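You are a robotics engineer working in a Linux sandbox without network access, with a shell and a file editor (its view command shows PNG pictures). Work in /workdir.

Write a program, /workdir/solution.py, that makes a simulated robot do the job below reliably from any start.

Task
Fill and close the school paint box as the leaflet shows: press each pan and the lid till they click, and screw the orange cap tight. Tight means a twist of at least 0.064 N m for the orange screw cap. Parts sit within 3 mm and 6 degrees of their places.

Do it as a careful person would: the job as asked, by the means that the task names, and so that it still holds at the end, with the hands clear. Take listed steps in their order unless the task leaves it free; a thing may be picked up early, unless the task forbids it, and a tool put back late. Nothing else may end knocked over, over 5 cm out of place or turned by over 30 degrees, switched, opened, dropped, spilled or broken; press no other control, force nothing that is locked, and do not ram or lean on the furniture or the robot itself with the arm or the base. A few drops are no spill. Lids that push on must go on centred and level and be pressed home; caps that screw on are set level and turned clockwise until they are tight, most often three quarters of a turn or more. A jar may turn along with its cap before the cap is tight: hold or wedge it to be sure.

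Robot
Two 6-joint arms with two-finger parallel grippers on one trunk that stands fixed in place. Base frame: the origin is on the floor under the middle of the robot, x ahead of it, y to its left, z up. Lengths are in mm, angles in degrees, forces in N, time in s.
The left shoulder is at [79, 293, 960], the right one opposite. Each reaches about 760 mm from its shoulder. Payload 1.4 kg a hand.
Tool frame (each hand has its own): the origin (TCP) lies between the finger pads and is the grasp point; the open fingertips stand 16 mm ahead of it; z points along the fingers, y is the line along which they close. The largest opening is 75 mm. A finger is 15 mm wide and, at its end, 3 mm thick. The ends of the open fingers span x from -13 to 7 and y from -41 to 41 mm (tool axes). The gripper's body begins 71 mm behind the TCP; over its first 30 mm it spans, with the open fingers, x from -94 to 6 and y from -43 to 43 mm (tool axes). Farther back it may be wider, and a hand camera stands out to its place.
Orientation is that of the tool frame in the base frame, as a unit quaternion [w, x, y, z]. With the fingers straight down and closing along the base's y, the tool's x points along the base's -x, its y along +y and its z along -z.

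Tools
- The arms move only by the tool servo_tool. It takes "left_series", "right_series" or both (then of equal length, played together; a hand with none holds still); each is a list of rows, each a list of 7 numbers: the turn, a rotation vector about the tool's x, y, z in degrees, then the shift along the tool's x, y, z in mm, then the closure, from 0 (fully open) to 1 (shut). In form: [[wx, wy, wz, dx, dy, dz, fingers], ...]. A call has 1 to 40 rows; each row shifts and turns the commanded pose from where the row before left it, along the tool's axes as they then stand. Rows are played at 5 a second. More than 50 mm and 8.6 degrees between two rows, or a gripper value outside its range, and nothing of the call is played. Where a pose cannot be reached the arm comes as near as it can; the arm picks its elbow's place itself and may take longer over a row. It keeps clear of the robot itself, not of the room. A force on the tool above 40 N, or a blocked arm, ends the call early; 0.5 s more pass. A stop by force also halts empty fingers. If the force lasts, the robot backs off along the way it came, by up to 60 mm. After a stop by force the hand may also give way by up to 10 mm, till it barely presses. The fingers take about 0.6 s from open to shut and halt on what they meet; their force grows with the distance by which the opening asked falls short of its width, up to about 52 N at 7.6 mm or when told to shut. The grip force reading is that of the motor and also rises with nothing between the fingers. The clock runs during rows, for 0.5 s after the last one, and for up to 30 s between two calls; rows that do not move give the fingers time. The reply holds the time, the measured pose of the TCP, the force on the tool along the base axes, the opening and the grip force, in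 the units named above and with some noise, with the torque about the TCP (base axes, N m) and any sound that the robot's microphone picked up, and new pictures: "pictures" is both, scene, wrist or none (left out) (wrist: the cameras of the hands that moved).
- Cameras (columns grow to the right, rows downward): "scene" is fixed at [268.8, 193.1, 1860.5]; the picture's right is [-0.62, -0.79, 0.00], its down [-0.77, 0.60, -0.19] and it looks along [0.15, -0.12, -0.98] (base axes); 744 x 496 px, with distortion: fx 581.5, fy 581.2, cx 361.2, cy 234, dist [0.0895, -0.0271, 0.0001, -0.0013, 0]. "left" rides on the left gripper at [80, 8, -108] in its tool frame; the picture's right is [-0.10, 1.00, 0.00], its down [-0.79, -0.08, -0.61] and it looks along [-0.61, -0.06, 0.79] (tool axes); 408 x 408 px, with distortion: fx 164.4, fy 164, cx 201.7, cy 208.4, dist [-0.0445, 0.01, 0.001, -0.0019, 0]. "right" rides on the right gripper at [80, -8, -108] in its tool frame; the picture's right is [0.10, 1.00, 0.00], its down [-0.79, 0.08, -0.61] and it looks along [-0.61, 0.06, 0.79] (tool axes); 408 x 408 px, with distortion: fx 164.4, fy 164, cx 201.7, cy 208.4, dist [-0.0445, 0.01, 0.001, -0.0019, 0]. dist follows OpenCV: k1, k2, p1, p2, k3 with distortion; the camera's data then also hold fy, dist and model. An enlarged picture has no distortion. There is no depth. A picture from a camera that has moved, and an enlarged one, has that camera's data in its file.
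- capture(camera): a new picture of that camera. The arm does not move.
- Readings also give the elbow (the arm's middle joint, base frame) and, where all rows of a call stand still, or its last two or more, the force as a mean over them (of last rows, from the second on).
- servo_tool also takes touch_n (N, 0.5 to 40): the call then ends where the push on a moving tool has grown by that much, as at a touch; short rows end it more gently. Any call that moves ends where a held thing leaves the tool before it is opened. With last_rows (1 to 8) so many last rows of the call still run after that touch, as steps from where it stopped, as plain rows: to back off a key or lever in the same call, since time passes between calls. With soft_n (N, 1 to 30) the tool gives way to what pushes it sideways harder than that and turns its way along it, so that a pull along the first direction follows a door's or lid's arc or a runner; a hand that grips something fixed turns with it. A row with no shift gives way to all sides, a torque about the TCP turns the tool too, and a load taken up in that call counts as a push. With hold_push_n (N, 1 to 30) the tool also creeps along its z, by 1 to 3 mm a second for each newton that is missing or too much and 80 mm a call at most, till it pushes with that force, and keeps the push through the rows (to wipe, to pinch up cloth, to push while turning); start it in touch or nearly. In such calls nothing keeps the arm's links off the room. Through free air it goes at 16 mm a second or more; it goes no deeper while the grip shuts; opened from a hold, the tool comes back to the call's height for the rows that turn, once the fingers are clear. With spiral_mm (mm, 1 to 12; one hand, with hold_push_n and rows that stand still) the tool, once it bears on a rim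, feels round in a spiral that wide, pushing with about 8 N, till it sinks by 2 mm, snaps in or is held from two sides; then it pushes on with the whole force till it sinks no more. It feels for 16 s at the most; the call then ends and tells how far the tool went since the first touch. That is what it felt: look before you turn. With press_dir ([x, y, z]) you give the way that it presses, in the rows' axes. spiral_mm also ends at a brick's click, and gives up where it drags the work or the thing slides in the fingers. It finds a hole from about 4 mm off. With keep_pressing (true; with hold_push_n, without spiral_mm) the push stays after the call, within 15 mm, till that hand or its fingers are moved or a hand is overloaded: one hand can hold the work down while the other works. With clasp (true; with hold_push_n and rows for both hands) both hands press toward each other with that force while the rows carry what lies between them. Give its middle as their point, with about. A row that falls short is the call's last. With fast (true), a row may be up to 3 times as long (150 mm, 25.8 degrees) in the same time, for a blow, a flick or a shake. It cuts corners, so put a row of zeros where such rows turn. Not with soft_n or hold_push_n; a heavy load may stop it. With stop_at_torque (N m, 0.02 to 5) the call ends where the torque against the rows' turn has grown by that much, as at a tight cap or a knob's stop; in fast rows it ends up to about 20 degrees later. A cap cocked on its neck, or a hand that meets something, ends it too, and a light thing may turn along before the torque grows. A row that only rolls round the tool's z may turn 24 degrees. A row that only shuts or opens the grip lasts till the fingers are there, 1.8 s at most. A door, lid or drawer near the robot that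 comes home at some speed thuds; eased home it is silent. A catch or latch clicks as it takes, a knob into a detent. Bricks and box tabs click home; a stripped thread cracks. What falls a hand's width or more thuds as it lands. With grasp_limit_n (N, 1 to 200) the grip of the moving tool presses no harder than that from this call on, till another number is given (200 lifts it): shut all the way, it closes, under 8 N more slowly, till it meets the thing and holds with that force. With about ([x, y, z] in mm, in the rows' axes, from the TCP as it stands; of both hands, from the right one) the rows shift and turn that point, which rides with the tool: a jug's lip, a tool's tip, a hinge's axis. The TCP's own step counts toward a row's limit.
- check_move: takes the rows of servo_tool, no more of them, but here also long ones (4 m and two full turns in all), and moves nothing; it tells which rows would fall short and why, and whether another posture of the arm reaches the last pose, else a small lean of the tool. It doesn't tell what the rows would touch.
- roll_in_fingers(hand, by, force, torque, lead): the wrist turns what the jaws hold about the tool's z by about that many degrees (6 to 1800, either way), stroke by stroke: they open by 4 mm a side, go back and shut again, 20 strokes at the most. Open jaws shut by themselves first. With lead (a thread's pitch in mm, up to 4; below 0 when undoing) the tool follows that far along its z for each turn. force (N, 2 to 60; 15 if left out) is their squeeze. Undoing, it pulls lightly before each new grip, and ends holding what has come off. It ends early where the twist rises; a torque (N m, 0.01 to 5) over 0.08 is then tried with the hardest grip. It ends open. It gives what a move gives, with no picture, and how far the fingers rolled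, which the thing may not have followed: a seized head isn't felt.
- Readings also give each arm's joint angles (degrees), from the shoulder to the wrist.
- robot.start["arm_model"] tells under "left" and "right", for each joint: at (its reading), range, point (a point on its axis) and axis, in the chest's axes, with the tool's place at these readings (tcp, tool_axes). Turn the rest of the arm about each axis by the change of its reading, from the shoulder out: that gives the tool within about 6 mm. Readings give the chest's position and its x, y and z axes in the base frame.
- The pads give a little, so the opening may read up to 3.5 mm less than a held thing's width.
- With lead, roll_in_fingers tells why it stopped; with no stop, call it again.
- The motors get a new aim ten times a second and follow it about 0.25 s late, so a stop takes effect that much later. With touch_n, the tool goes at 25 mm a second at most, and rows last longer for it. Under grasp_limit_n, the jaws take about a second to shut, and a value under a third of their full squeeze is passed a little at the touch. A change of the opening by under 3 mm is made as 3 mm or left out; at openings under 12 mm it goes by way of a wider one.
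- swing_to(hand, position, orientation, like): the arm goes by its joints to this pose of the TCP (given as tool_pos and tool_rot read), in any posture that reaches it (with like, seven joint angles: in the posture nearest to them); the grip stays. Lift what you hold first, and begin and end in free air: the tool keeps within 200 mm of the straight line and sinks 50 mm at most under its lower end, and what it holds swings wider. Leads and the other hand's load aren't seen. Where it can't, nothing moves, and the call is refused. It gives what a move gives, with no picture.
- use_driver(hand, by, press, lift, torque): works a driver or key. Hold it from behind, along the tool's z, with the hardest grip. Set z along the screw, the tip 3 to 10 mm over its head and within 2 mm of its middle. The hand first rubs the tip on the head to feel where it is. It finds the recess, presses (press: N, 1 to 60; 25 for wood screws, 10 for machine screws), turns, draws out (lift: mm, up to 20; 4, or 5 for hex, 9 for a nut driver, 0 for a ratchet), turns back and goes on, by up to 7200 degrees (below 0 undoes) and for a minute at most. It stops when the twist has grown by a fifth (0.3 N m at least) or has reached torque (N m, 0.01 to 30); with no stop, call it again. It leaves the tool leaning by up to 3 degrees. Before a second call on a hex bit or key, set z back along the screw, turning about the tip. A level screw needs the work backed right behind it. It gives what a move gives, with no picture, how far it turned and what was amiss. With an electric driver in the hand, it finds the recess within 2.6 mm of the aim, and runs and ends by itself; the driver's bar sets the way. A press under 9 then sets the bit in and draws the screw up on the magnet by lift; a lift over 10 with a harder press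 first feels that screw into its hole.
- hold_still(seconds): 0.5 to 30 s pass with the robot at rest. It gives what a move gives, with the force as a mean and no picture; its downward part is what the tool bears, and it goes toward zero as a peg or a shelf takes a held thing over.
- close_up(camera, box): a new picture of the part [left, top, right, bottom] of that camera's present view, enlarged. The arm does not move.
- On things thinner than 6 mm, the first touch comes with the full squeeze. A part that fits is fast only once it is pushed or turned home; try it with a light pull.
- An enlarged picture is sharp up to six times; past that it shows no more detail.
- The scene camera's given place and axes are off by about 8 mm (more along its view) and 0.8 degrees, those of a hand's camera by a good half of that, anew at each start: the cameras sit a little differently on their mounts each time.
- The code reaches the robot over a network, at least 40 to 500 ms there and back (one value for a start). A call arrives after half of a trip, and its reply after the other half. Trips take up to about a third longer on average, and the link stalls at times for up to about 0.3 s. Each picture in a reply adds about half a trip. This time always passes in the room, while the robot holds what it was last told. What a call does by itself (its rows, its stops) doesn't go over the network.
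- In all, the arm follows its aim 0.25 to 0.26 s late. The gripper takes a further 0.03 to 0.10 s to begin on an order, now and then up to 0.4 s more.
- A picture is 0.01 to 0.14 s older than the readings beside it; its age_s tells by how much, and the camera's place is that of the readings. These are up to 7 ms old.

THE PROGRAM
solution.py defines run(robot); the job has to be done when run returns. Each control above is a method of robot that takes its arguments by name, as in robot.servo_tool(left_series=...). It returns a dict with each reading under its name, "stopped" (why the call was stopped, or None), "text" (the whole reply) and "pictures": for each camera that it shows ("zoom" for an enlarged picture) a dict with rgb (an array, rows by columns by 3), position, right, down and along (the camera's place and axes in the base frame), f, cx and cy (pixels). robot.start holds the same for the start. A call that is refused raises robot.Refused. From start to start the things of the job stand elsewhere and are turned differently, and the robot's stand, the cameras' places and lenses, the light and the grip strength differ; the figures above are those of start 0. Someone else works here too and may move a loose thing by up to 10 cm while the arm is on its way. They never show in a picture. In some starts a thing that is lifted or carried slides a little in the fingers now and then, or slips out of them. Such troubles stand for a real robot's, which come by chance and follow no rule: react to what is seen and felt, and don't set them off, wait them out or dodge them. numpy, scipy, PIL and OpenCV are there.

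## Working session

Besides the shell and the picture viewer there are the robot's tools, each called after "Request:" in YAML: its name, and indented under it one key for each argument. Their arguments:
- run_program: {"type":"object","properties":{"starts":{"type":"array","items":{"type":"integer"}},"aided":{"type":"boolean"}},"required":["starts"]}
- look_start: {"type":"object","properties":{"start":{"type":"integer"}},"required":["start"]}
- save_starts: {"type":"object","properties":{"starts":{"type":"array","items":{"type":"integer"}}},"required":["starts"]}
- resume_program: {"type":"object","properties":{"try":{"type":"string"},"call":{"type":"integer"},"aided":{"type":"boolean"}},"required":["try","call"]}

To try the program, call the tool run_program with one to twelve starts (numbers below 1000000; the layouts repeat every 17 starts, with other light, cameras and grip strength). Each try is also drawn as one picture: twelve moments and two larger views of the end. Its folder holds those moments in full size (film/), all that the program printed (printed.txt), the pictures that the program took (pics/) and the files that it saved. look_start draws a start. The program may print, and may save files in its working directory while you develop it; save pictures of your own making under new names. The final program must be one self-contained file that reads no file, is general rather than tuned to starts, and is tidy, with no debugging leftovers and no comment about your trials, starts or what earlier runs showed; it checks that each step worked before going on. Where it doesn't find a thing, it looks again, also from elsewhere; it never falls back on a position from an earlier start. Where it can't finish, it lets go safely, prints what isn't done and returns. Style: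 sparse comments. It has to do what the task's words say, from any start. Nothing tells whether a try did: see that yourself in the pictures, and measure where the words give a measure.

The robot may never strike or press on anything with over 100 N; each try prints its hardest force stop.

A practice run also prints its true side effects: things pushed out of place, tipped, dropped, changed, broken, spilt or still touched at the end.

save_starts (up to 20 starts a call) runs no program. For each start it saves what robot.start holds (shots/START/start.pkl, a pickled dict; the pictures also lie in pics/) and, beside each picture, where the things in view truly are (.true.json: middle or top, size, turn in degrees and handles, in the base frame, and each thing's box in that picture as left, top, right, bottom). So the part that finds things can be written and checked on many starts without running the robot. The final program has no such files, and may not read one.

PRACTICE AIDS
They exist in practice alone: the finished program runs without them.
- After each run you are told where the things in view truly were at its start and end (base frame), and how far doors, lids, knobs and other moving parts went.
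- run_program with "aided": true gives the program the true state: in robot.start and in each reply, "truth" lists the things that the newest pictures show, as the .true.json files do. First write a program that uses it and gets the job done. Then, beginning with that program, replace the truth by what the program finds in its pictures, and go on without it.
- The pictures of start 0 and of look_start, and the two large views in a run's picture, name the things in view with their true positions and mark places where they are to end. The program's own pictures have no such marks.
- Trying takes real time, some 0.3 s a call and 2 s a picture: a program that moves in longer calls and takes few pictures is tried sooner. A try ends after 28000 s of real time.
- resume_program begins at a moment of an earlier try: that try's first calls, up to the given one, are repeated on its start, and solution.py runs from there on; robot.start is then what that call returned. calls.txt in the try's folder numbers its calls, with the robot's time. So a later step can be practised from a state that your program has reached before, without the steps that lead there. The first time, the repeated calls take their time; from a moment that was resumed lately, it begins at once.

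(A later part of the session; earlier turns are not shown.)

```bash
cd /workdir && cat src/25_hand.py src/30_box.py src/35_terrain.py src/40_shapes.py
```

```text
# ---------------------------------------------------------------- the gripper's shape

OPEN, TIP = 75.0, 16.0
# Cross-sections of a finger in tool axes: z, least x, greatest x, thickness.
FINGER = np.array([[16, -4.3, 5, 3.3], [9, -11.1, 5.5, 4.3], [2, -17.1, 6, 5.1], [-8, -23.8, 6.7, 6.3],
                   [-22, -32.2, 7.5, 9], [-35, -60, 8, 14], [-57, -96, 8, 21]])


def finger_sections(opening):
    """Corner points of both fingers: side, section, corner, xyz."""
    return np.array([[corners((x0, side * opening / 2, z), (x1, side * (opening / 2 + thick), z))[::2]
                      for z, x0, x1, thick in FINGER] for side in (-1, 1)])


def finger_outline(opening):
    """The open fingers' outline as their own camera sees it."""
    lines = []
    for side, finger in zip((-1, 1), finger_sections(opening)):
        back, front = finger[:5, 0], finger[:4, 3]
        lines += [Edges.line(a, b, Z - X, -1, 2.5) for a, b in zip(back, back[1:])]
        lines += [Edges.line(a, b, side * Y, -1, 1.5) for a, b in zip(front, front[1:])]
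        lines += [Edges.line(finger[0, 2], finger[0, 0], Z, -1, 1.8), Edges.line(finger[0, 2], finger[0, 3], Z, -1, 1)]
    return Edges.join(lines)


def hand_points(opening):
    """Points all over the side of the hand that comes near things: fingers, body, camera and wrist."""
    sections = finger_sections(opening)
    levels = np.r_[16:2:-3.5, 2:-22:-6, -22:-58:-11.6]
    shares = np.interp(-levels, -FINGER[:, 0], np.arange(len(FINGER)))
    low, part = np.minimum(shares.astype(int), len(FINGER) - 2), shares[:, None, None]
    rings = sections[:, low] * (1 - part + low[:, None, None]) + sections[:, low + 1] * (part - low[:, None, None])
    flanks = (rings[:, :, :2] + rings[:, :, 2:]) / 2
    body = list(itertools.product((-96, -70, -44, -18, 8), (-46, -28, -9, 9, 28, 46), (-66,)))
    body += list(itertools.product((-96, -44, 8), (-46, 46), (-105, -165)))
    camera = list(itertools.product((30, 55, 78, 101), (-20, -7, 7, 20), (-99,)))
    camera += list(itertools.product((101,), (-20, 0, 20), (-124,)))
    return np.r_[rings.reshape(-1, 3), flanks.reshape(-1, 3), body, camera]


# ---------------------------------------------------------------- the box

PAN_ROWS, PAN_COLUMNS = (42.0, -14.0), 96.0 - 28 * np.arange(6)
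PAN_SLOT = (33.0, 23.0)
FRAMES = {"well": ((39.0, -88.0, 13.1), (35.2, 35.2)),
          "dabber": ((-9.0, -88.0, 10.0), (28.0, 38.0)),
          "eraser": ((-51.0, -88.0, 9.0), (20.0, 42.0))}
BRUSH_LINE = -53.0
POSTS = [((BRUSH_LINE, y, 20.0), (16.0, 3.0)) for y in (107.5, -51.5)] + \
        [((BRUSH_LINE + side * 6.5, y, 19.0), (3.0, 6.0)) for y in (58.0, -2.0) for side in (-1, 1)]


def box_tops():
    """The top faces of the white frames, as (centre, size, 1 for a face or -1 for a hole in it)."""
    tops = [((x, 26.0, 10.0), (39.0, 173.0), 1) for x in PAN_ROWS]
    tops += [((x, y, 10.0), PAN_SLOT, -1) for x in PAN_ROWS for y in PAN_COLUMNS]
    for centre, size in FRAMES.values():
        tops += [(centre, np.add(size, 4), 1), (centre, size, -1)]
    return [(np.array(c), np.array(s), k) for c, s, k in tops + [(c, s, 1) for c, s in POSTS]]


BOX_EDGES = Edges.join([Edges.rectangle(c, s, k, 4.0, 0.5) for c, s, k in box_tops()])
BOX_HALF = np.array([75.0, 120.0])


def grid(low, high, height, cell):
    xs, ys = np.meshgrid(np.arange(low[0], high[0], cell), np.arange(low[1], high[1], cell), indexing="ij")
    return np.stack([xs, ys, np.full(xs.shape, height)], -1)


def top_view(view, points):
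    """The picture's colours at a grid of points, and where these are in sight."""
    uv, depth = view.pixels(points)
    return view.sample(view.rgb, uv), (view.sample(view.clear, uv) > 0.99) & (depth > 20)


def box_guesses(view, reach, cell):
    """Likely poses of the box within reach of where it is thought to be, by its blue and white pattern."""
    half = BOX_HALF + 15
    rgb, seen = top_view(view, grid(-half - reach, half + reach, 9, cell))
    if not seen.any():
        return []
    blue = np.clip((rgb[..., 2] - rgb[..., 0]) / (rgb[..., 2] + rgb[..., 0] + 8), 0, 0.5)
    blue = cv2.GaussianBlur(((blue - blue[seen].mean()) * seen).astype(np.float32), (0, 0), 1)
    guesses = []
    for yaw, scale in itertools.product(np.arange(-9, 10, 3) * DEG, (0.93, 1, 1.07)):
        spots = (grid(-half, half, 0, cell) @ rot(Z, yaw))[..., :2] / scale
        pattern = (abs(spots) < BOX_HALF).all(-1).astype(np.float32)
        for centre, size, kind in box_tops():
            pattern[(abs(spots - centre[:2]) < size / 2 + kind).all(-1)] = kind < 0
        pattern = cv2.GaussianBlur(pattern, (0, 0), 2 / cell) - 0.6 * cv2.GaussianBlur(pattern, (0, 0), 12 / cell)
        match = cv2.matchTemplate(blue, (pattern - pattern.mean()) / pattern.std(), cv2.TM_CCORR)
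        spot = np.r_[np.multiply(np.unravel_index(match.argmax(), match.shape), cell) - reach, 0]
        guesses.append((match.max(), pose(rot(Z, yaw), view.eye + (spot - view.eye) / scale)))
    return [guess for _, guess in sorted(guesses, key=lambda g: -g[0])[:5]]


# ---------------------------------------------------------------- what stands on the table

TABLE = -12.0
BOARD = np.array([[-155.0, -415.0], [125.0, 415.0]])


class Terrain:
    """The height of the table and of all that is on it, on a millimetre grid."""

    LOW, SIZE = np.array([-480, -720]), np.array([800, 1440])

    def __init__(self, height=None):
        self.height = np.full(self.SIZE, TABLE, np.float32) if height is None else height

    def copy(self):
        return Terrain(self.height.copy())

    def add(self, points):
        cells = (np.asarray(points)[:, :2] - self.LOW).round().astype(np.int32)
        low, high = np.clip(cells.min(0), 0, self.SIZE), np.clip(cells.max(0) + 1, 0, self.SIZE)
        patch = self.height[low[0]:high[0], low[1]:high[1]]
        if patch.size:
            cover = cv2.fillConvexPoly(np.zeros(patch.shape, np.uint8), cv2.convexHull((cells - low)[:, ::-1].copy()), 1)
            np.maximum(patch, np.max(np.asarray(points)[:, 2]), out=patch, where=cover > 0)

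    def widened(self, margin, steps=0, drop=0.0):
        """Everything grown sideways by margin, then by further steps of 2 mm that each lie lower by drop."""
        height = cv2.dilate(self.height, np.ones((2 * margin + 1,) * 2, np.uint8))
        for _ in range(steps):
            height = np.maximum(height, cv2.dilate(height, np.ones((5, 5), np.uint8)) - drop)
        return Terrain(height)

    def at(self, points):
        cells = np.clip((points[..., :2] - self.LOW + 0.5).astype(np.int32), 0, self.SIZE - 1)
        return self.height[cells[..., 0], cells[..., 1]]

    def clearance(self, points):
        return (points[..., 2] - self.at(points)).min(-1)


def furniture(box):
    """The fixed things around the empty box, whose pose in the base frame is given."""
    terrain = Terrain()
    terrain.add(corners((*BOARD[0], 0), (*BOARD[1], 0)))
    terrain.add(corners((152, -200, 0), (300, 200, 250)))  # the leaflet on its stand
    terrain.add(apply(inv(box), corners((-200, -520, 0), (150, 520, 895))))  # the robot's trunk
    for hand in HANDS:
        terrain.add(apply(inv(box), arm_root(hand) + corners((-55, -55, 0), (55, 55, 80))))
    terrain.add(corners((*-BOX_HALF, 0), (*BOX_HALF, 6)))
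    for side, (near, far) in itertools.product((-1, 1), (((72, -120), BOX_HALF), ((-75, 117), BOX_HALF))):
        terrain.add(corners((*near, 0), (*far, 12)) * (side, side, 1))
    for centre, size, kind in box_tops():
        if kind > 0:
            terrain.add(centre + corners((*-size / 2, 0), (*size / 2, 0)))
    return terrain


# ---------------------------------------------------------------- the parts' shapes

class Solid:
    """A convex piece with rounded edges. Each edge point lies between two faces, with normals a and b."""

    sign, creased = 0, True

    def outline(self, eye):
        """The fields of Edges, and which of them are in sight, for eyes of shape (..., 3)."""
        sight = unit(eye[..., None, :] - self.base)
        a, b = (sight * self.a).sum(-1), (sight * self.b).sum(-1)
        ridge = unit(self.a + self.b)
        rim = a * b < 0
        out = unit(np.cross(self.along, sight))
        out *= np.sign((out * ridge).sum(-1, keepdims=True) + 1e-9)
        radius = np.broadcast_to(self.radius, len(self.base))
        points = self.base + radius[:, None] * np.where(rim[..., None], out, ridge)
        blur = np.where(rim, 0.12, 0.12 + 0.25 * radius)
        crease = (np.minimum(a, b) > 0.3) & self.creased
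        return points, np.broadcast_to(self.along, points.shape), out, 0 * a + self.sign, blur, rim | crease

    def hull(self):
        return self.base + self.a * np.max(self.radius) + self.b * np.max(self.radius)

    def crossing(self, eye, way, axes):
        first, last = ((self.centre + side * (self.half - 0.3) - eye)[..., axes] / way[..., axes] for side in (-1, 1))
        return np.minimum(first, last).max(-1), np.maximum(first, last).min(-1)


class Block(Solid):
    def __init__(self, size, radius, height=0.0, step=2.5):
        self.half, self.radius, self.centre = np.divide(size, 2), radius, height * Z
        rows = []
        for i, sa, sb in itertools.product(range(3), (-1, 1), (-1, 1)):
            along, a, b = np.roll(np.eye(3), -i, 0) * [[1], [sa], [sb]]
            n = round(2 * (self.half[i] - radius) / step)
            rows += [(self.centre + (a + b + along * (2 * k + 1 - n) / n) * (self.half - radius), along, a, b)
                     for k in range(n)]
        self.base, self.along, self.a, self.b = np.swapaxes(rows, 0, 1)

    def faces(self):
        """For each way to pinch it: the closing axis, the width, and the half size of the face that the pads meet."""
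        return [(axis, 2 * self.half[axis], self.half - 0.5 * np.max(self.radius)) for axis in range(3)]

    def hull(self):
        return self.centre + corners(-self.half, self.half)

    def hides(self, eye, points):
        enter, leave = self.crossing(eye, points - eye + 1e-9, [0, 1, 2])
        return (enter < leave) & (enter < 1)


class Drum(Solid):
    def __init__(self, width, length, radius, height=0.0, step=2.5):
        self.half, self.radius, self.centre = np.array([width, width, length]) / 2, radius, height * Z
        n = round(np.pi * width / step)
        self.a = np.tile(rot(Z, np.arange(n) * 2 * np.pi / n) @ X, (2, 1))
        self.b = np.repeat([Z, -Z], n, 0)
        self.base, self.along = self.centre + (self.a + self.b) * (self.half - radius), np.cross(Z, self.a)
        n = round(length / step)
        self.levels = np.tile((2 * np.arange(n) + 1 - n) / n * (length / 2 - radius), 2)

    def faces(self):
        return [(0, 2 * self.half[0], np.array([9, 2, self.half[2] - 0.5]))]

    def outline(self, eye):
        toward = unit(eye * (1, 1, 0))[..., None, :]
        lean = np.minimum(self.half[0] / norm(eye[..., :2]), 1)[..., None, None]
        sides = np.repeat([-1, 1], len(self.levels) // 2)[:, None]
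        out = lean * toward + np.sqrt(1 - lean ** 2) * sides * np.cross(Z, toward)
        points = self.centre + out * self.half[0] + self.levels[:, None] * Z
        steep = np.broadcast_to((norm(unit(eye)[..., :2]) > 0.3)[..., None], points.shape[:-1])
        flanks = points, np.broadcast_to(Z, points.shape), out, np.zeros(steep.shape), np.full(steep.shape, 0.25), steep
        return [np.concatenate(pair, eye.ndim - 1) for pair in zip(super().outline(eye), flanks)]

    def hides(self, eye, points):
        way = points - eye + 1e-9
        enter, leave = self.crossing(eye, way, [2])
        square = (way[..., :2] ** 2).sum(-1)
        nearest = -(eye * way)[..., :2].sum(-1) / square
        depth = ((self.half[0] - 0.3) ** 2 - ((eye + nearest[..., None] * way)[..., :2] ** 2).sum(-1)) / square
        chord = np.sqrt(np.maximum(depth, 0))
        enter, leave = np.maximum(enter, nearest - chord), np.minimum(leave, nearest + chord)
        return (enter < leave) & (enter < 1)


class Lathe:
    """A slender piece turned about z, given as rows of height and radius."""

    def __init__(self, profile, marks, step=2.5):
        self.heights, self.radii = np.transpose(profile)
        self.levels = np.tile(np.arange(self.heights[0] + 1, self.heights[-1], step), 2)
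        self.marks, self.centre = np.repeat(marks, 3), 0 * Z

    def faces(self):
        return [(0, 2 * self.radii.max(), np.array([9, 1.5, 14]))]

    def hull(self):
        half = np.array([self.radii.max(), self.radii.max(), self.heights[-1]])
        return corners(-half, half)

    def outline(self, eye):
        toward = unit(eye * (1, 1, 0))[..., None, :]
        flank = np.repeat([-1, 1], len(self.levels) // 2)[:, None] * np.cross(Z, toward)
        ring = unit(toward + np.resize([-0.6, 0, 0.6], len(self.marks))[:, None] * np.cross(Z, toward))
        out, levels = np.concatenate([flank, ring], -2), np.r_[self.levels, self.marks]
        points = out * np.interp(levels, self.heights, self.radii)[:, None] + levels[:, None] * Z
        along = np.concatenate([0 * flank + Z, np.cross(Z, ring)], -2)
        out = np.concatenate([flank, 0 * ring + Z], -2)
        seen = norm(unit(eye[..., None, :] - points)[..., :2]) > 0.3
        return points, along, out, np.zeros(seen.shape), np.full(seen.shape, 0.2), seen

    def hides(self, eye, points):
        way = points - eye + 1e-9
        nearest = -(eye * way)[..., :2].sum(-1) / (way[..., :2] ** 2).sum(-1)
        spot = eye + nearest[..., None] * way
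        return (nearest < 1) & (norm(spot[..., :2]) < np.interp(spot[..., 2], self.heights, self.radii, 0, 0))


class Shell(Block):
    """A block of clear, bluish plastic: only its rim shows, and it hides nothing."""

    sign, creased = 2, False

    def hides(self, eye, points):
        return np.zeros(points.shape[:-1], bool)


class Mouth:
    """The rim of a round opening in a face that looks up (side 1) or down (-1)."""

    def __init__(self, width, height, side, step=2.5):
        n = round(np.pi * width / step)
        self.out, self.side = rot(Z, np.arange(n) * 2 * np.pi / n) @ X, side
        self.points = height * Z + self.out * width / 2

    def outline(self, eye):
        seen = unit(eye[..., None, :] - self.points)[..., 2] * self.side > 0.25
        points, along, out = (np.broadcast_to(v, seen.shape + (3,)) for v in (self.points, np.cross(Z, self.out), self.out))
        return points, along, out, np.full(seen.shape, -1), np.full(seen.shape, 0.15), seen

    @staticmethod
    def hides(eye, points):
        return np.zeros(points.shape[:-1], bool)


class Shape:
    """A part made of pieces, about the middle of its size. It is held by the first piece; turns leave it the same."""

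    def __init__(self, name, size, pieces, turns):
        self.name, self.half, self.pieces, self.turns = name, np.divide(size, 2), pieces, np.array(turns)
        self.corners = corners(-self.half, self.half)
        self.rim = np.concatenate([np.linspace(a, b, int(norm(a - b) / 15) + 2) for a, b in itertools.combinations(self.corners, 2)
                                   if np.sum(a != b) == 1])
        self.hulls = [piece.hull() for piece in pieces if not isinstance(piece, Mouth)]

    def outline(self, eye):
        parts = []
        for piece in self.pieces:
            *fields, seen = piece.outline(eye)
            for other in self.pieces:
                if other is not piece:
                    seen = seen & ~other.hides(eye[..., None, :], fields[0])
            parts.append((*fields, seen))
        return [np.concatenate(field, eye.ndim - 1) for field in zip(*parts)]

    def edges(self, view, place):
        *fields, seen = self.outline((view.eye - place[:3, 3]) @ place[:3, :3])
        return Edges(*fields)[seen]

    def hides(self, place, eye, points):
        start, ends = (eye - place[:3, 3]) @ place[:3, :3], (points - place[:3, 3]) @ place[:3, :3]
        return np.any([piece.hides(start, ends) for piece in self.pieces], 0)


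class Pan(Shape):
    """A white body with a cake of paint on top. The rim around the cake is brighter than what borders on it."""

    def __init__(self):
        body, cake = Block((22, 32, 13.5), 1.2, -0.75), Block((19.6, 29.6, 1.5), 0.7, 6.75)
        upper, foot = body.a[:, 2] + body.b[:, 2] > 0, cake.a[:, 2] + cake.b[:, 2] < 0
        body.sign, body.creased, cake.creased = upper * 1, ~upper, False
        cake.base[foot] += (cake.a + cake.b)[foot] * cake.radius
        cake.radius = cake.radius * ~foot
        super().__init__("pan", (22, 32, 15), [body, cake], spins(2))

    def outline(self, eye):
        points, along, out, sign, blur, seen = super().outline(eye)
        body, eye = self.pieces[0], eye[..., None, :]
        beside = points + 0.6 * out
        on_rim = body.hides(eye, eye + 2 * (beside - eye)) & (np.arange(seen.shape[-1]) >= len(body.base))
        return points, along, out, np.where(on_rim, -1, sign), blur, seen


def spins(n):
    return list(rot(Z, np.arange(n) * 2 * np.pi / n))


ANY_WAY_UP = spins(2) + [turn @ rot(X, np.pi) for turn in spins(2)]
PAN = Pan()
WELL = Shape("well", (34, 34, 25.3), [Block((34, 34, 18), 3.9, -3.65), Drum(24, 7.3, 0.3, 9), Mouth(21.3, 12.65, 1)], spins(4))
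DABBER = Shape("dabber", (36, 26, 18), [Block((36, 26, 18), 2.8)], ANY_WAY_UP)
ERASER = Shape("eraser", (40, 18, 15), [Block((40, 18, 15), 2)], ANY_WAY_UP)
CAP = Shape("cap", (31.7, 31.7, 12), [Drum(31.7, 12, 1.4)], spins(24))
BRUSH = Shape("brush", (9, 9, 152), [Lathe(((-76, 2.7), (-60, 3.5), (-40, 4.3), (34, 4.3), (45, 3.8), (56, 3.5), (62, 4.1),
                                             (66, 3.5), (71, 2.5), (76, 0.6)), (-76, 34, 56))], spins(24))
LID = Shape("lid", (150, 240, 35.4), [Block((12, 60, 14), 2, 24.7), Shell((149.8, 239.8, 35.4), 0.3, 0, 4)], spins(2))
```

```bash
cd /workdir && cat src/45_search.py src/46_spot.py src/50_arm.py
```

```text
# ---------------------------------------------------------------- finding a part's pose

def turned_up(ups, step):
    """Orientations that bring each of these directions of a part to the top, at every yaw."""
    axis = np.cross(ups, Z) + 1e-6 * X
    upright = Rotation.from_rotvec(unit(axis) * np.arccos(np.clip(ups[:, 2:], -1, 1))).as_matrix()
    return (rot(Z, np.arange(0, 360, step) * DEG)[:, None] @ upright).reshape(-1, 3, 3)


def sphere(n):
    k = np.arange(n) + 0.5
    z = 1 - 2 * k / n
    return np.c_[np.sqrt(1 - z * z) * np.cos(2.39996 * k), np.sqrt(1 - z * z) * np.sin(2.39996 * k), z]


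def angle_between(a, b, turns):
    """The least angle from orientations a to b, for a part that these turns leave unchanged."""
    trace = np.einsum("...ij,kij->...k", a, b @ turns)
    return np.arccos(np.clip((trace.max(-1) - 1) / 2, -1, 1))


def distinct(orientations, turns, apart, most=None):
    kept, left = [], np.arange(len(orientations))
    while len(left) and len(kept) != most:
        kept.append(left[0])
        left = left[angle_between(orientations[left], orientations[left[0]], turns) > apart]
    return np.array(kept)


class Patch:
    """How clearly edges of each direction show in a view around a point, as seen straight along the ray to it."""

    CELL, SIZE, WAYS = 0.75, 124, 8

    def __init__(self, view, point):
        self.eye, self.point = view.eye, point
        self.ahead, self.distance = unit(point - view.eye), norm(point - view.eye)
        first = unit(np.cross(view.cam[:3, 1], self.ahead))
        self.axes = np.array([first, np.cross(self.ahead, first)])
        half = self.CELL * self.SIZE / 2
        uv = view.pixels(point + grid((-half, -half), (half, half), 0, self.CELL)[..., :2] @ self.axes)[0]
        blur = max(0.35 * self.CELL * view.f / self.distance, 0.1)
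        rgb = view.sample(cv2.GaussianBlur(view.rgb, (0, 0), blur), uv)
        self.seen = cv2.erode((view.sample(view.clear, uv) > 0.99).astype(np.float32), np.ones((3, 3)))
        slopes = np.gradient(rgb, axis=(0, 1))
        whole = np.sqrt((slopes[0] ** 2 + slopes[1] ** 2).sum(-1)) + 1e-6
        floor = 3 * np.median(whole[self.seen > 0]) if self.seen.any() else 1
        self.maps = []
        for angle in np.arange(self.WAYS) * np.pi / self.WAYS:
            across = norm(np.cos(angle) * slopes[0] + np.sin(angle) * slopes[1])
            clear = (across ** 2 / (across ** 2 + floor ** 2) * (across / whole) ** 8).astype(np.float32)
            clear = cv2.GaussianBlur(cv2.dilate(clear, np.ones((3, 3))), (0, 0), 1)
            self.maps.append((clear - 0.3) * self.seen)
        self.maps = np.array(self.maps).ravel()

    def scan(self, sketch, orientations, reach):
        """For each orientation the best score within reach, and the sideways shift that gives it."""
        points, along, _, _, _, seen = sketch.outline((self.eye - self.point) @ orientations)
        frames = np.swapaxes(orientations, 1, 2) @ np.c_[self.axes.T, self.ahead]
        order = np.argsort(~seen, 1, kind="stable")[:, :seen.sum(1).max()]
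        points, along = (np.take_along_axis(v, order[..., None], 1) @ frames for v in (points, along))
        seen = np.take_along_axis(seen, order, 1) * norm(along[..., :2])
        cells = points[..., :2] / (1 + points[..., 2:] / self.distance) / self.CELL + self.SIZE / 2
        ways = np.round(np.arctan2(along[..., 0], -along[..., 1]) / np.pi * self.WAYS).astype(int) % self.WAYS
        steps = np.arange(-(reach // 1.5), reach // 1.5 + 1).astype(int) * 2
        shifts = np.array([s for s in itertools.product(steps, steps) if norm(s) * self.CELL <= reach])
        index = (ways * self.SIZE ** 2 + cells.round() @ (self.SIZE, 1)).astype(np.int32)
        weights = seen.astype(np.float32)
        scores = np.array([(self.maps.take(index + s, mode="clip") * weights).sum(1) for s in shifts @ (self.SIZE, 1)])
        return scores.max(0), shifts[scores.argmax(0)] * self.CELL @ self.axes


@functools.cache
def orientations_of(sketch):
    """All ways in which a part can lie, and a factor that favours the flat ones."""
    flat = turned_up(np.r_[np.eye(3), -np.eye(3)], 7.5)
    every = np.r_[flat, turned_up(sphere(230), 360 / 27)]
    kept = distinct(every, sketch.turns, 5 * DEG)
    return every[kept], 1 + 0.08 * (kept < len(flat))


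SKETCHES = {shape: Shape(shape.name, 2 * shape.half, pieces, turns) for shape, pieces, turns in (
    (PAN, [Block((21.5, 31.5, 14.2), 1, 0, 4.5)], ANY_WAY_UP),
    (WELL, [Block((34, 34, 18), 3.9, -3.65, 5), Drum(24, 7.3, 0.3, 9, 5), Mouth(21.3, 12.65, 1, 5)], spins(4)),
    (DABBER, [Block((36, 26, 18), 2.8, 0, 4.5)], ANY_WAY_UP),
    (ERASER, [Block((40, 18, 15), 2, 0, 4.5)], ANY_WAY_UP),
    (CAP, [Drum(31.7, 12, 1.4, 0, 4)], spins(24) + [turn @ rot(X, np.pi) for turn in spins(24)]))}


def search(shape, views, patches, reach=9.0):
    """The best fit of a shape that lies any way up near the patches' point."""
    sketch = SKETCHES[shape]
    ways, favour = orientations_of(sketch)
    scores, shifts = map(np.array, zip(*(patch.scan(sketch, ways, reach) for patch in patches)))
    order, fits = np.argsort(-scores.sum(0) * favour), []
    axes = np.array([patch.axes for patch in patches])
    for k in order[distinct(ways[order], sketch.turns, 20 * DEG, 5)]:
        seen = np.einsum("vij,vj->vi", axes, shifts[:, k])
        shift = np.linalg.lstsq(np.r_[axes.reshape(-1, 3), 0.15 * np.eye(3)], np.r_[seen.ravel(), 0, 0, 0])[0]
        rest = np.array([(s - a.T @ a @ shift) @ v.cam[:3, :2] for s, a, v in zip(shifts[:, k], axes, views)])
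        for flip in (np.eye(3), rot(X, np.pi))[:1 + (shape is PAN)]:
            fits.append(Fit(shape.edges, views, pose(ways[k] @ flip, patches[0].point + shift), sigmas(5, 10),
                            (2.5, 1.5, 1, 0.7), slack=1.5, shifts=rest))
    return max(fits, key=lambda fit: fit.merit)


def unhidden(shape, terrain):
    """A model that gives those edges of a shape that the terrain does not hide."""
    def model(view, place):
        edges = shape.edges(view, place)
        points, eye = apply(view.frame @ place, edges.points), apply(view.frame, [view.eye])
        path = points[:, None] + unit(eye - points)[:, None] * np.arange(2, 30, 3)[:, None]
        return edges[terrain.clearance(path) > 0]
    return model


def track(shape, view, place, spread, axis, model=None, reach=12):
    """Finds a part near where it was, when it may have shifted, and turned a little about an axis."""
    model, reaches = model or shape.edges, (4, 3, 2, 1, 0.7) if shape in SKETCHES else (9, 6, 4, 3, 2, 1)
    fits = [Fit(model, [view], place, spread, reaches)]
    if fits[0].share < 0.85:
        if shape in SKETCHES:
            ways = rot(axis, np.arange(-24, 25, 6) * DEG) @ place[:3, :3]
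            scores, shifts = Patch(view, place[:3, 3]).scan(SKETCHES[shape], ways, reach)
            starts = [pose(ways[k], place[:3, 3] + shifts[k]) for k in np.argsort(-scores)[:2]]
        else:
            starts = [moved(place, (0, 0, 0, *axis * angle * DEG)) for angle in (-18, -12, -6, 6, 12, 18)]
            starts += [moved(place, way * reach * 0.7) for way in spins(6) @ view.cam[:3, 0]]
        fits += [Fit(model, [view], start, 2 * spread, reaches, place) for start in starts]
    return max(fits, key=lambda fit: fit.merit)


def enclosed_spots(view, middle, reach, cell=1.25):
    """Points near the middle that edges surround as they would a small part, each with a score up to 1."""
    points = grid(middle[:2] - reach, middle[:2] + reach, 5, cell)
    rgb, seen = top_view(view, points)
    if not seen.any():
        return []
    seen = ndimage.binary_erosion(seen, iterations=4)
    slopes = np.gradient(cv2.GaussianBlur(np.log(rgb + 12), (0, 0), 0.8), axis=(0, 1))
    whole = np.sqrt((slopes[0] ** 2 + slopes[1] ** 2).sum(-1)) + 1e-9
    floor, sides = max(4 * np.quantile(whole[seen], 0.4), 0.025) if seen.any() else 1, []
    for angle in np.arange(16) * np.pi / 8:
        way = np.array([np.cos(angle), np.sin(angle)])
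        across = norm(way[0] * slopes[0] + way[1] * slopes[1])
        clear = (across ** 2 / (across ** 2 + floor ** 2) * (across / whole) ** 2 * seen).astype(np.float32)
        ray = np.zeros((41, 41), np.uint8)
        ray[tuple((20 + np.outer(np.arange(5, 24) / cell, way)).round().astype(int).T)] = 1
        sides.append(cv2.dilate(clear, ray, borderValue=0))
    score = cv2.GaussianBlur(np.sort(sides, 0)[:6].mean(0), (0, 0), 4 / cell)
    peaks = (score == ndimage.maximum_filter(score, 25)) & (score > 0.12)
    return list(zip(score[peaks], points[peaks]))


def streak(view, middle, reach, channel, height):
    """The longest slender patch of strong red (channel 0), or of blue (2) beside the box: its length and its pose."""
    points = grid(middle[:2] - reach, middle[:2] + reach, height, 1.0)
    rgb, seen = top_view(view, points)
    if not seen.any():
        return 0, None
    rgb = rgb / np.median(rgb[seen] / rgb[seen].mean(-1, keepdims=True), 0)
    rival = rgb[..., 1:].max(-1) if channel == 0 else rgb[..., 0]
    ground = view.on_plane(view.pixels(points)[0], 5)
    beside = (abs(ground[..., :2]) > BOX_HALF + 6).any(-1) | (channel == 0)
    strong = seen & (rgb[..., channel] > 1.5 * rival + 4) & beside & ((points[..., 0] < 140) | (abs(points[..., 1]) > 280))
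    labels, count = ndimage.label(ndimage.binary_opening(strong, iterations=2))
    best = 0, None
    for k in range(1, count + 1):
        spots = points[labels == k]
        spread, axes = np.linalg.eigh(np.cov(spots[:, :2].T))
        width, length = np.sqrt(12 * spread)
        if length > max(2.4 * width, 45, best[0]) and width < 28:
            best = length, pose(rot(Z, np.arctan2(axes[1, 1], axes[0, 1])), spots.mean(0))
    return best


def cake_line(view, place):
    """How deep the dark line is that a cake on this pan's top would draw inside the rim, as a share of the brightness."""
    depths = []
    for out, along in ((X, Y), (-X, Y), (Y, X), (-Y, X)):
        points = 6 * Z + np.linspace(-0.7, 0.7, 40)[:, None] * along * PAN.half + out * PAN.half
        rgb, seen = top_view(view, apply(place, points + np.arange(-4.5, 0.1, 0.15)[:, None, None] * out))
        if seen.all():
            level = rgb.mean((1, 2))
            brim = np.minimum(np.maximum.accumulate(level), np.maximum.accumulate(level[::-1])[::-1])
            depths.append((brim - level).max() / level.max())
    return max(depths, default=0.0)


# For the two long parts: the colour channel and height of their streak, and their likely poses in its frame.
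STREAKS = {BRUSH: (0, 14.0, [pose(rot(Y, way * np.pi / 2), (21 * way, 0, -2)) for way in (1, -1)]),
           LID: (2, 45.0, [pose(rot(Z, np.pi / 2) @ rot(X, lean * DEG), (0, 0, -28)) for lean in (0, -3, 3)])}


def fit_long(shape, views, point):
    channel, height, poses = STREAKS[shape]
    places = [streak(view, point, 110, channel, height)[1] for view in views]
    fits = [Fit(shape.edges, views, place @ way, sigmas(8, 4), (10, 8, 6, 4, 3, 2, 1.2), slack=1.5)
            for place in places if place is not None for way in poses]
    return max(fits, key=lambda fit: fit.merit, default=None)


HUES = {DABBER: (1.0, 0.82, 0.2), ERASER: (0.22, 0.62, 0.4), CAP: (1.0, 0.45, 0.18)}
PAINTS = {"white": (1.0, 1.0, 1.0), "yellow": (1.03, 0.84, 0.22), "orange": (1.0, 0.48, 0.22),
          "red": (0.78, 0.21, 0.22), "pink": (0.98, 0.57, 0.73), "purple": (0.45, 0.29, 0.66),
          "blue": (0.24, 0.37, 0.76), "teal": (0.19, 0.58, 0.63), "green": (0.26, 0.59, 0.3),
          "brown": (0.47, 0.32, 0.25), "grey": (0.58, 0.58, 0.63), "black": (0.24, 0.24, 0.25)}


def shows_hue(view, point, hue):
    rgb, seen = top_view(view, grid(point[:2] - 15, point[:2] + 15, point[2], 1.0))
    rgb = rgb[seen] / surroundings(view, point)
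    chroma = rgb / (rgb.sum(-1, keepdims=True) + 1e-3) - 1 / 3
    return np.sum((norm(chroma) > 0.08) & (unit(chroma) @ unit(hue - np.mean(hue)) > 0.95)) > 60


def paint_seen(view, place):
    """The colour of a pan's cake, with its white rim as 1, or None if the view does not show it."""
    colour = face_colour(view, place, PAN)
    rim, seen = top_view(view, apply(place, Edges.rectangle(6 * Z, (21, 31), 0, 1.0).points)[None])
    if colour is None or seen.mean() < 0.5:
        return None
    grey = surroundings(view, place[:3, 3])
    return colour / grey * grey.mean() / np.quantile(rim[seen].mean(-1), 0.87)


def identify(views, point):
    """The small part that lies at the point, as its shape and fit, or None."""
    patches, fits = [Patch(view, point) for view in views], {}
    for reach, shape in itertools.product((9, 18), SKETCHES):
        if shape not in HUES or any(shows_hue(view, point, HUES[shape]) for view in views):
            fit = search(shape, views, patches, reach)
            fits[shape] = max(fit, fits.get(shape, fit), key=lambda f: f.merit)
        found = max(fits, key=lambda s: fits[s].merit)
        if fits[found].share > (0.65 if shape is CAP else 0.85):
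            break
    fit = fits[found]
    if fit.share < 0.6:
        return None
    if found in (PAN, CAP) and is_flipped(found, views, fit):
        fit = Fit(found.edges, views, fit.pose @ pose(rot(X, np.pi)), sigmas(5, 10), (2.5, 1.5, 1, 0.7),
                  slack=1.5, shifts=fit.shifts)
    return found, fit


def face_colour(view, place, shape):
    """The colour in the middle of a part's top, or None if the view does not show it."""
    top = apply(place, grid(-0.5 * shape.half, 0.5 * shape.half, shape.half[2], 1.0))
    rgb, seen = top_view(view, top)
    if seen.mean() > 0.5 and unit(view.eye - place[:3, 3]) @ place[:3, 2] > 0.3:
        return np.median(rgb[seen], 0)
    return None


def is_flipped(shape, views, fit):
    """Whether top and bottom are mistaken for each other: a pan's top has its cake, and a cap is dark inside."""
    votes = []
    for (k, view), side in itertools.product(enumerate(views), (1, -1)):
        place = fit.seen_by(view, k) @ pose(rot(X, (side < 0) * np.pi))
        colour = face_colour(view, place, shape)
        if colour is None:
            continue
        around = surroundings(view, place[:3, 3])
        if shape is CAP:
            votes.append(side if colour[0] > 0.45 * around[0] else -side)
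        elif np.ptp(colour / around) > 0.25 * (colour / around).max():
            votes.append(3 * side)
        else:
            votes.append(side * np.clip(cake_line(view, place) / 0.02 - 1, -1, 3))
    return sum(votes) < 0 if votes else shape is CAP and fit.pose[2, 2] < 0


def surroundings(view, point):
    """The colour of the grey ground around a part."""
    ring = rot(Z, np.arange(60) * 6 * DEG) @ X * np.array([24, 28, 32])[:, None, None]
    rgb, seen = top_view(view, ring + point)
    return np.median(rgb[seen], 0) + 1 if seen.any() else np.full(3, 128.0)


# ---------------------------------------------------------------- one arm

STIFFNESS = np.array([80e3, 80e3, 80e3, 10e3, 10e3, 10e3])  # N mm per radian
JOINT_LOW, JOINT_HIGH = np.array([[-100, -25, 25, -76, -75, -113], [100, 100, 160, 76, 75, 113]]) * DEG
STRETCH = 505.0
# The corners of the gripper's body and of its camera, and how far each has to stay from the middle of the trunk.
BULK = np.r_[corners((-96, -46, -105), (8, 46, -66)), corners((80, -20, -124), (101, 20, -99))]
KEEP_OFF = np.repeat((175.0, 152.0), 8)


def camera_pose(pic):
    axes = Rotation.from_matrix(np.transpose([pic["right"], pic["down"], pic["along"]]))
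    return pose(axes.as_matrix(), pic["position"])


def between(a, b, shares):
    step, shares = gap(a, b), np.asarray(shares)[:, None]
    return pose(Rotation.from_rotvec(shares * step[3:]).as_matrix() @ a[:3, :3], a[:3, 3] + shares * step[:3])


class Arm:
    """Moves and looks with one arm. Poses given to it are true ones, in the box's frame."""

    def __init__(self, robot, hand, box):
        self.robot, self.hand, self.clicks = robot, hand, 0
        self.note(robot.start)
        self.aim, self.asked = self.read, self.opening
        self.goal, self.trim, self.adrift, self.parked = self.q, np.zeros(6), True, False
        self.cal = Calibration(hand, box, inv(self.read) @ camera_pose(robot.start["pictures"][hand]))

    def note(self, reply):
        w, x, y, z = reply[self.hand + "_tool_rot"]
        self.read = pose(Rotation.from_quat([x, y, z, w]).as_matrix(), reply[self.hand + "_tool_pos"])
        self.q = joints(self.hand, self.read)[0]
        self.opening = reply[self.hand + "_gripper_width"]
        self.reply = reply
        self.listen(reply)

    def listen(self, reply):
        self.clicks += any(line.startswith("heard") and "snap" in line for line in reply["text"].splitlines())

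    @property
    def tool(self):
        return self.cal.tool(self.q)

    def room(self, tool):
        """Joint readings for tool poses, and the margin to the arm's limits (mm or degrees; below 0: out of reach)."""
        q, stretch = self.cal.joints(tool)
        bulk = apply(chain(self.hand, q)[0], BULK)[..., :2]
        trunk = (norm(np.maximum(abs(bulk) - (0, 260), 0)) - KEEP_OFF).min(-1)
        return q, np.min([np.minimum(q - JOINT_LOW, JOINT_HIGH - q).min(-1) / DEG, STRETCH - stretch, trunk], 0)

    def play(self, qs, opening=None, may_stop=False, **options):
        """Runs through these joint commands, one a row. If it may stop, returns why it did, or None."""
        self.asked = self.asked if opening is None else opening
        closure, aims, last = float(np.clip(1 - self.asked / OPEN, 0, 1)), [], self.aim
        for aim in chain(self.hand, np.asarray(qs))[0]:
            step = gap(last, aim)
            n = int(max(norm(step[:3]) / 48, norm(step[3:]) / (8.4 * DEG))) + 1
            aims += list(between(last, aim, np.arange(1, n + 1) / n))
            last = aim
        for first in range(0, len(aims), 40):
            part = np.array(aims[first:first + 40])
            steps = inv(np.r_[[self.aim], part[:-1]]) @ part
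            rows = np.c_[log(steps) / DEG, steps[:, :3, 3], np.full(len(part), closure)].round(5)
            self.note(self.robot.servo_tool(**{self.hand + "_series": rows.tolist()}, **options))
            self.aim = part[-1]
            stop = self.reply["stopped"] or ("out of reach" if "out of reach" in self.reply["text"] else None)
            if stop:
                self.aim, self.goal, self.trim, self.adrift = self.read, self.q, np.zeros(6), True
                if may_stop:
                    return stop
                raise Setback(stop)
        return None

    def anchor(self):
        """Sets the commanded pose outright: at the start and after a stop it is known only roughly."""
        x, y, z, w = Rotation.from_matrix(self.read[:3, :3]).as_quat().tolist()
        with contextlib.suppress(self.robot.Refused):
            reply = self.robot.swing_to(hand=self.hand, position=self.read[:3, 3].tolist(), orientation=[w, x, y, z],
                                        like=self.reply[self.hand + "_joint angles"])
            self.aim, self.goal, self.trim, self.adrift = self.read, self.q, np.zeros(6), False
            self.note(reply)

    def follow(self, qs, opening=None, rest=1, **options):
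        self.goal = qs[-1]
        return self.play(np.r_[qs, [qs[-1]] * rest].reshape(-1, 6) + self.trim if rest else qs + self.trim,
                         opening, **options)

    def line(self, start, end, pace):
        step = gap(start, end)
        n = int(max(norm(step[:3]) / pace, norm(step[3:]) / (7 * DEG))) + 1
        return self.cal.joints(between(start, end, np.arange(1, n + 1) / n))[0]

    def slide(self, *tools, pace=20, **options):
        """Goes straight from pose to pose, by pace mm a row."""
        stops = (self.cal.tool(self.goal),) + tools
        return self.follow(np.concatenate([self.line(a, b, pace) for a, b in zip(stops, stops[1:])]), **options)

    def settle(self, within=0.7, tries=3):
        """Makes up for what the soft joints fall short of their goal."""
        for _ in range(tries):
            miss = gap(self.tool, self.cal.tool(self.goal))
            if norm(miss[:3]) < within and norm(miss[3:]) < 0.8 * DEG:
                break
            self.trim = self.trim + 0.8 * (self.goal - self.q)
            self.follow([self.goal])

    def nudge(self, step):
        """Adds a small step to all commands that follow."""
        tool = self.cal.tool(self.goal)
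        self.trim = self.trim + self.cal.joints(moved(tool, step))[0] - self.cal.joints(tool)[0]

    def load(self, force, at, moment=(0, 0, 0)):
        """How far beyond its goal each joint must be sent for the tool to push with this force at a point."""
        wrench = np.r_[force, moment + np.cross(at - self.cal.tool(self.goal)[:3, 3], force)]
        return jacobian(self.hand, self.goal).T @ wrench / STIFFNESS

    def press(self, at, forces):
        """Pushes down at a point, harder and harder. Returns whether something clicked."""
        trim, clicks = self.trim, self.clicks
        for force in forces:
            self.trim = trim + self.load(-force * Z, at)
            if self.follow([self.goal], rest=2, may_stop=True) or self.clicks > clicks:
                break
        self.goal, self.trim = self.q, np.zeros(6)
        return self.clicks > clicks

    def dip(self, height, depth=0.0):
        """Rises by height and sinks slowly to depth below the goal: then friction acts alike each time."""
        tool = self.cal.tool(self.goal)
        levels = np.r_[np.multiply(height, (0.5, 1, 1))[:3 * (height > 0)], np.arange(height - 1.5, -depth, -1.5), -depth]
        self.follow(self.cal.joints(pose(tool[:3, :3], tool[:3, 3] + np.outer(levels, Z)))[0])

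    def touch_down(self):
        for _ in range(6):
            height = self.tool[2, 3]
            self.slide(raised(self.cal.tool(self.goal), -5), pace=2.6)
            if height - self.tool[2, 3] < 2.5:
                break

    def let_go(self, opening):
        """Takes the strain out of the arm, so that it drags nothing along, and opens the fingers."""
        self.goal = self.q
        self.trim = self.load(-0.7 * Z, self.tool[:3, 3])
        self.follow([self.goal], rest=0, may_stop=True)
        for _ in range(3):
            self.grip(opening, 2, may_stop=True)
            if self.opening > opening - 1.5:
                break
        self.trim = np.zeros(6)

    def rise(self, height, **options):
        self.slide(backed(self.cal.tool(self.goal), height), pace=12, **options)

    def grip(self, opening, rows=1, **options):
        return self.play([joints(self.hand, self.aim)[0]] * rows, opening, **options)

    def look(self, points=None, margin=0.0):
        """An enlarged picture that holds the points, or the whole view."""
        lens, box = self.robot.start["pictures"][self.hand], np.array([0, 0, 408, 408])
        if points is not None:
            local = apply(inv(self.cal.camera(self.q)), np.reshape(points, (-1, 3)))
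            depth = np.maximum(local[:, 2:], 20)
            flat = np.clip(local[:, :2] / depth, -1.5, 1.5)
            uv = flat * (1 + lens["dist"][0] * (flat ** 2).sum(1, keepdims=True)) * lens["f"] + (lens["cx"], lens["cy"])
            pad = margin * lens["f"] / depth * (1 + (flat ** 2).sum(1, keepdims=True))
            low, high = np.clip((uv - pad).min(0), 0, 408), np.clip((uv + pad).max(0), 0, 408)
            half = np.clip((high - low).max() / 2, 34, 204)
            middle = np.clip((low + high) / 2, half, 408 - half)
            box = np.r_[middle - half, middle + half]
        reply = self.robot.close_up(camera=self.hand, box=[int(b) for b in box])
        self.listen(reply)
        pic = reply["pictures"]["zoom"]
        q = joints(self.hand, camera_pose(pic) @ inv(self.cal.seat))[0]
        view = View(pic, self.cal.camera(q))
        view.q, view.arm, view.tool, view.opening = q, self, self.cal.tool(q), self.opening
        view.block_fingers(view.tool, self.opening)
        return view

    def travel(self, tool, terrain, carried=None, opening=None, above=35.0):
        """Goes to a pose in free air. An empty hand that is stopped on the way rises and sets out once more."""
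        self.cal.unpin()
        for last in (carried is not None, True):
            if self.adrift:
                self.anchor()
            self.trim = np.zeros(6)
            if not self.follow(self.route(tool, terrain, carried, opening, above), opening, may_stop=not last):
                return
            self.slide(moved(self.tool, (25, 0, 50)), may_stop=True)

    def route(self, tool, terrain, carried, opening, above):
        """The way by the joints to a pose, with the shoulder raised to stay above everything."""
        end = self.cal.joints(tool)[0]
        rough = self.cal.tool(self.goal + np.linspace(0, 1, 30)[:, None] * (end - self.goal))
        steps = gap(rough[:-1], rough[1:])
        n = int(np.maximum(norm(steps[:, :3]) / 40, norm(steps[:, 3:]) / (8 * DEG)).sum()) + 2
        qs = self.goal + np.linspace(0, 1, n + 1)[:, None] * (end - self.goal)
        points = hand_points(max(self.asked, opening or 0))
        points = points if carried is None else np.r_[points, carried]
        swept = apply(self.cal.tool(qs), points)
        clear = terrain.clearance(swept)
        way = np.r_[0, np.cumsum(norm(np.diff(swept, axis=0)).max(1))]
        wanted = np.minimum(above, np.minimum(clear[0] + 0.5 * way, clear[-1] + 0.5 * (way[-1] - way)))
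        lift = np.maximum(wanted - clear, 0)
        lift[1:-1] = np.maximum(lift, 0.6 * ndimage.maximum_filter1d(lift, 3))[1:-1]
        qs[:, 1] -= lift / np.maximum(norm(chain(self.hand, qs)[0][:, :2, 3] - arm_root(self.hand)[:2]) - 60, 120)
        return qs[1:]

    def vantages(self, target, distance, terrain, slant=20.0, above=25.0):
        """Tool poses that have the target in the picture, slant degrees off the fingers' direction."""
        yaw, tilt = np.meshgrid(np.arange(-135, 136, 15), np.arange(-30, 46, 7.5))
        turns = facing(yaw.ravel(), tilt.ravel())
        spot = self.cal.seat[:3, 3] + distance * (rot(Y, -slant * DEG) @ Z)
        tools = pose(turns, target - turns @ spot)
        q, margin = self.room(tools)
        good = (margin > 0) & (terrain.clearance(apply(tools, hand_points(self.asked))) > above)
        sight = unit(target - (tools @ self.cal.seat)[:, :3, 3])
        return tools[good], sight[good], abs(q - self.goal).max(-1)[good] / DEG

    def find_fingers(self):
        """Learns the camera's seat from the open fingers in its picture."""
        mount = self.cal.mount()
        view = self.look(apply(self.tool, finger_sections(OPEN)[:, :3].reshape(-1, 3)), 6)
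        view.cam, view.clear[2:-2, 2:-2] = mount, 1
        shift = carry_over(view.eye, np.zeros(3))
        outline = finger_outline(OPEN)
        fit = Fit(lambda *_: outline, [view], np.eye(4), shift @ np.diag(sigmas(5, 0.4) ** 2) @ shift.T,
                  (8, 6, 4, 3, 2, 1, 0.7, 0.5))
        if fit.share > 0.65:
            self.cal.add_mount(inv(fit.pose) @ mount, shift.T @ fit.info @ shift / 2)
        return fit.share > 0.65

    def find_box(self, view, edges, learn=True):
        """Corrects the view's camera pose by the box's edges in it. Returns whether they were found."""
        shift = carry_over(view.eye, np.zeros(3))
        doubt = shift @ self.cal.doubt(view.q) @ shift.T
        fit = Fit(lambda *_: edges, [view], np.eye(4), 4 * doubt, (4, 3, 2, 1, 1))
        if fit.share < 0.85 and fit.count > 150:
            for start in box_guesses(view, 50, 2.0)[:3]:
                wide = Fit(lambda *_: edges, [view], start, 9 * doubt + np.diag(sigmas(4, 1) ** 2), (8, 6, 4, 2, 1, 1), np.eye(4))
                fit = max(fit, wide, key=lambda f: f.support)
        view.fit = fit
        if fit.share < 0.75 or fit.support < 60:
            return False
        shift = carry_over(view.eye, fit.pose[:3, 3])
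        view.cam = inv(fit.pose) @ view.cam
        if learn:
            self.cal.add_camera(view.q, view.cam, shift.T @ fit.info @ shift)
        view.tool = view.cam @ inv(self.cal.mount())
        return True
```

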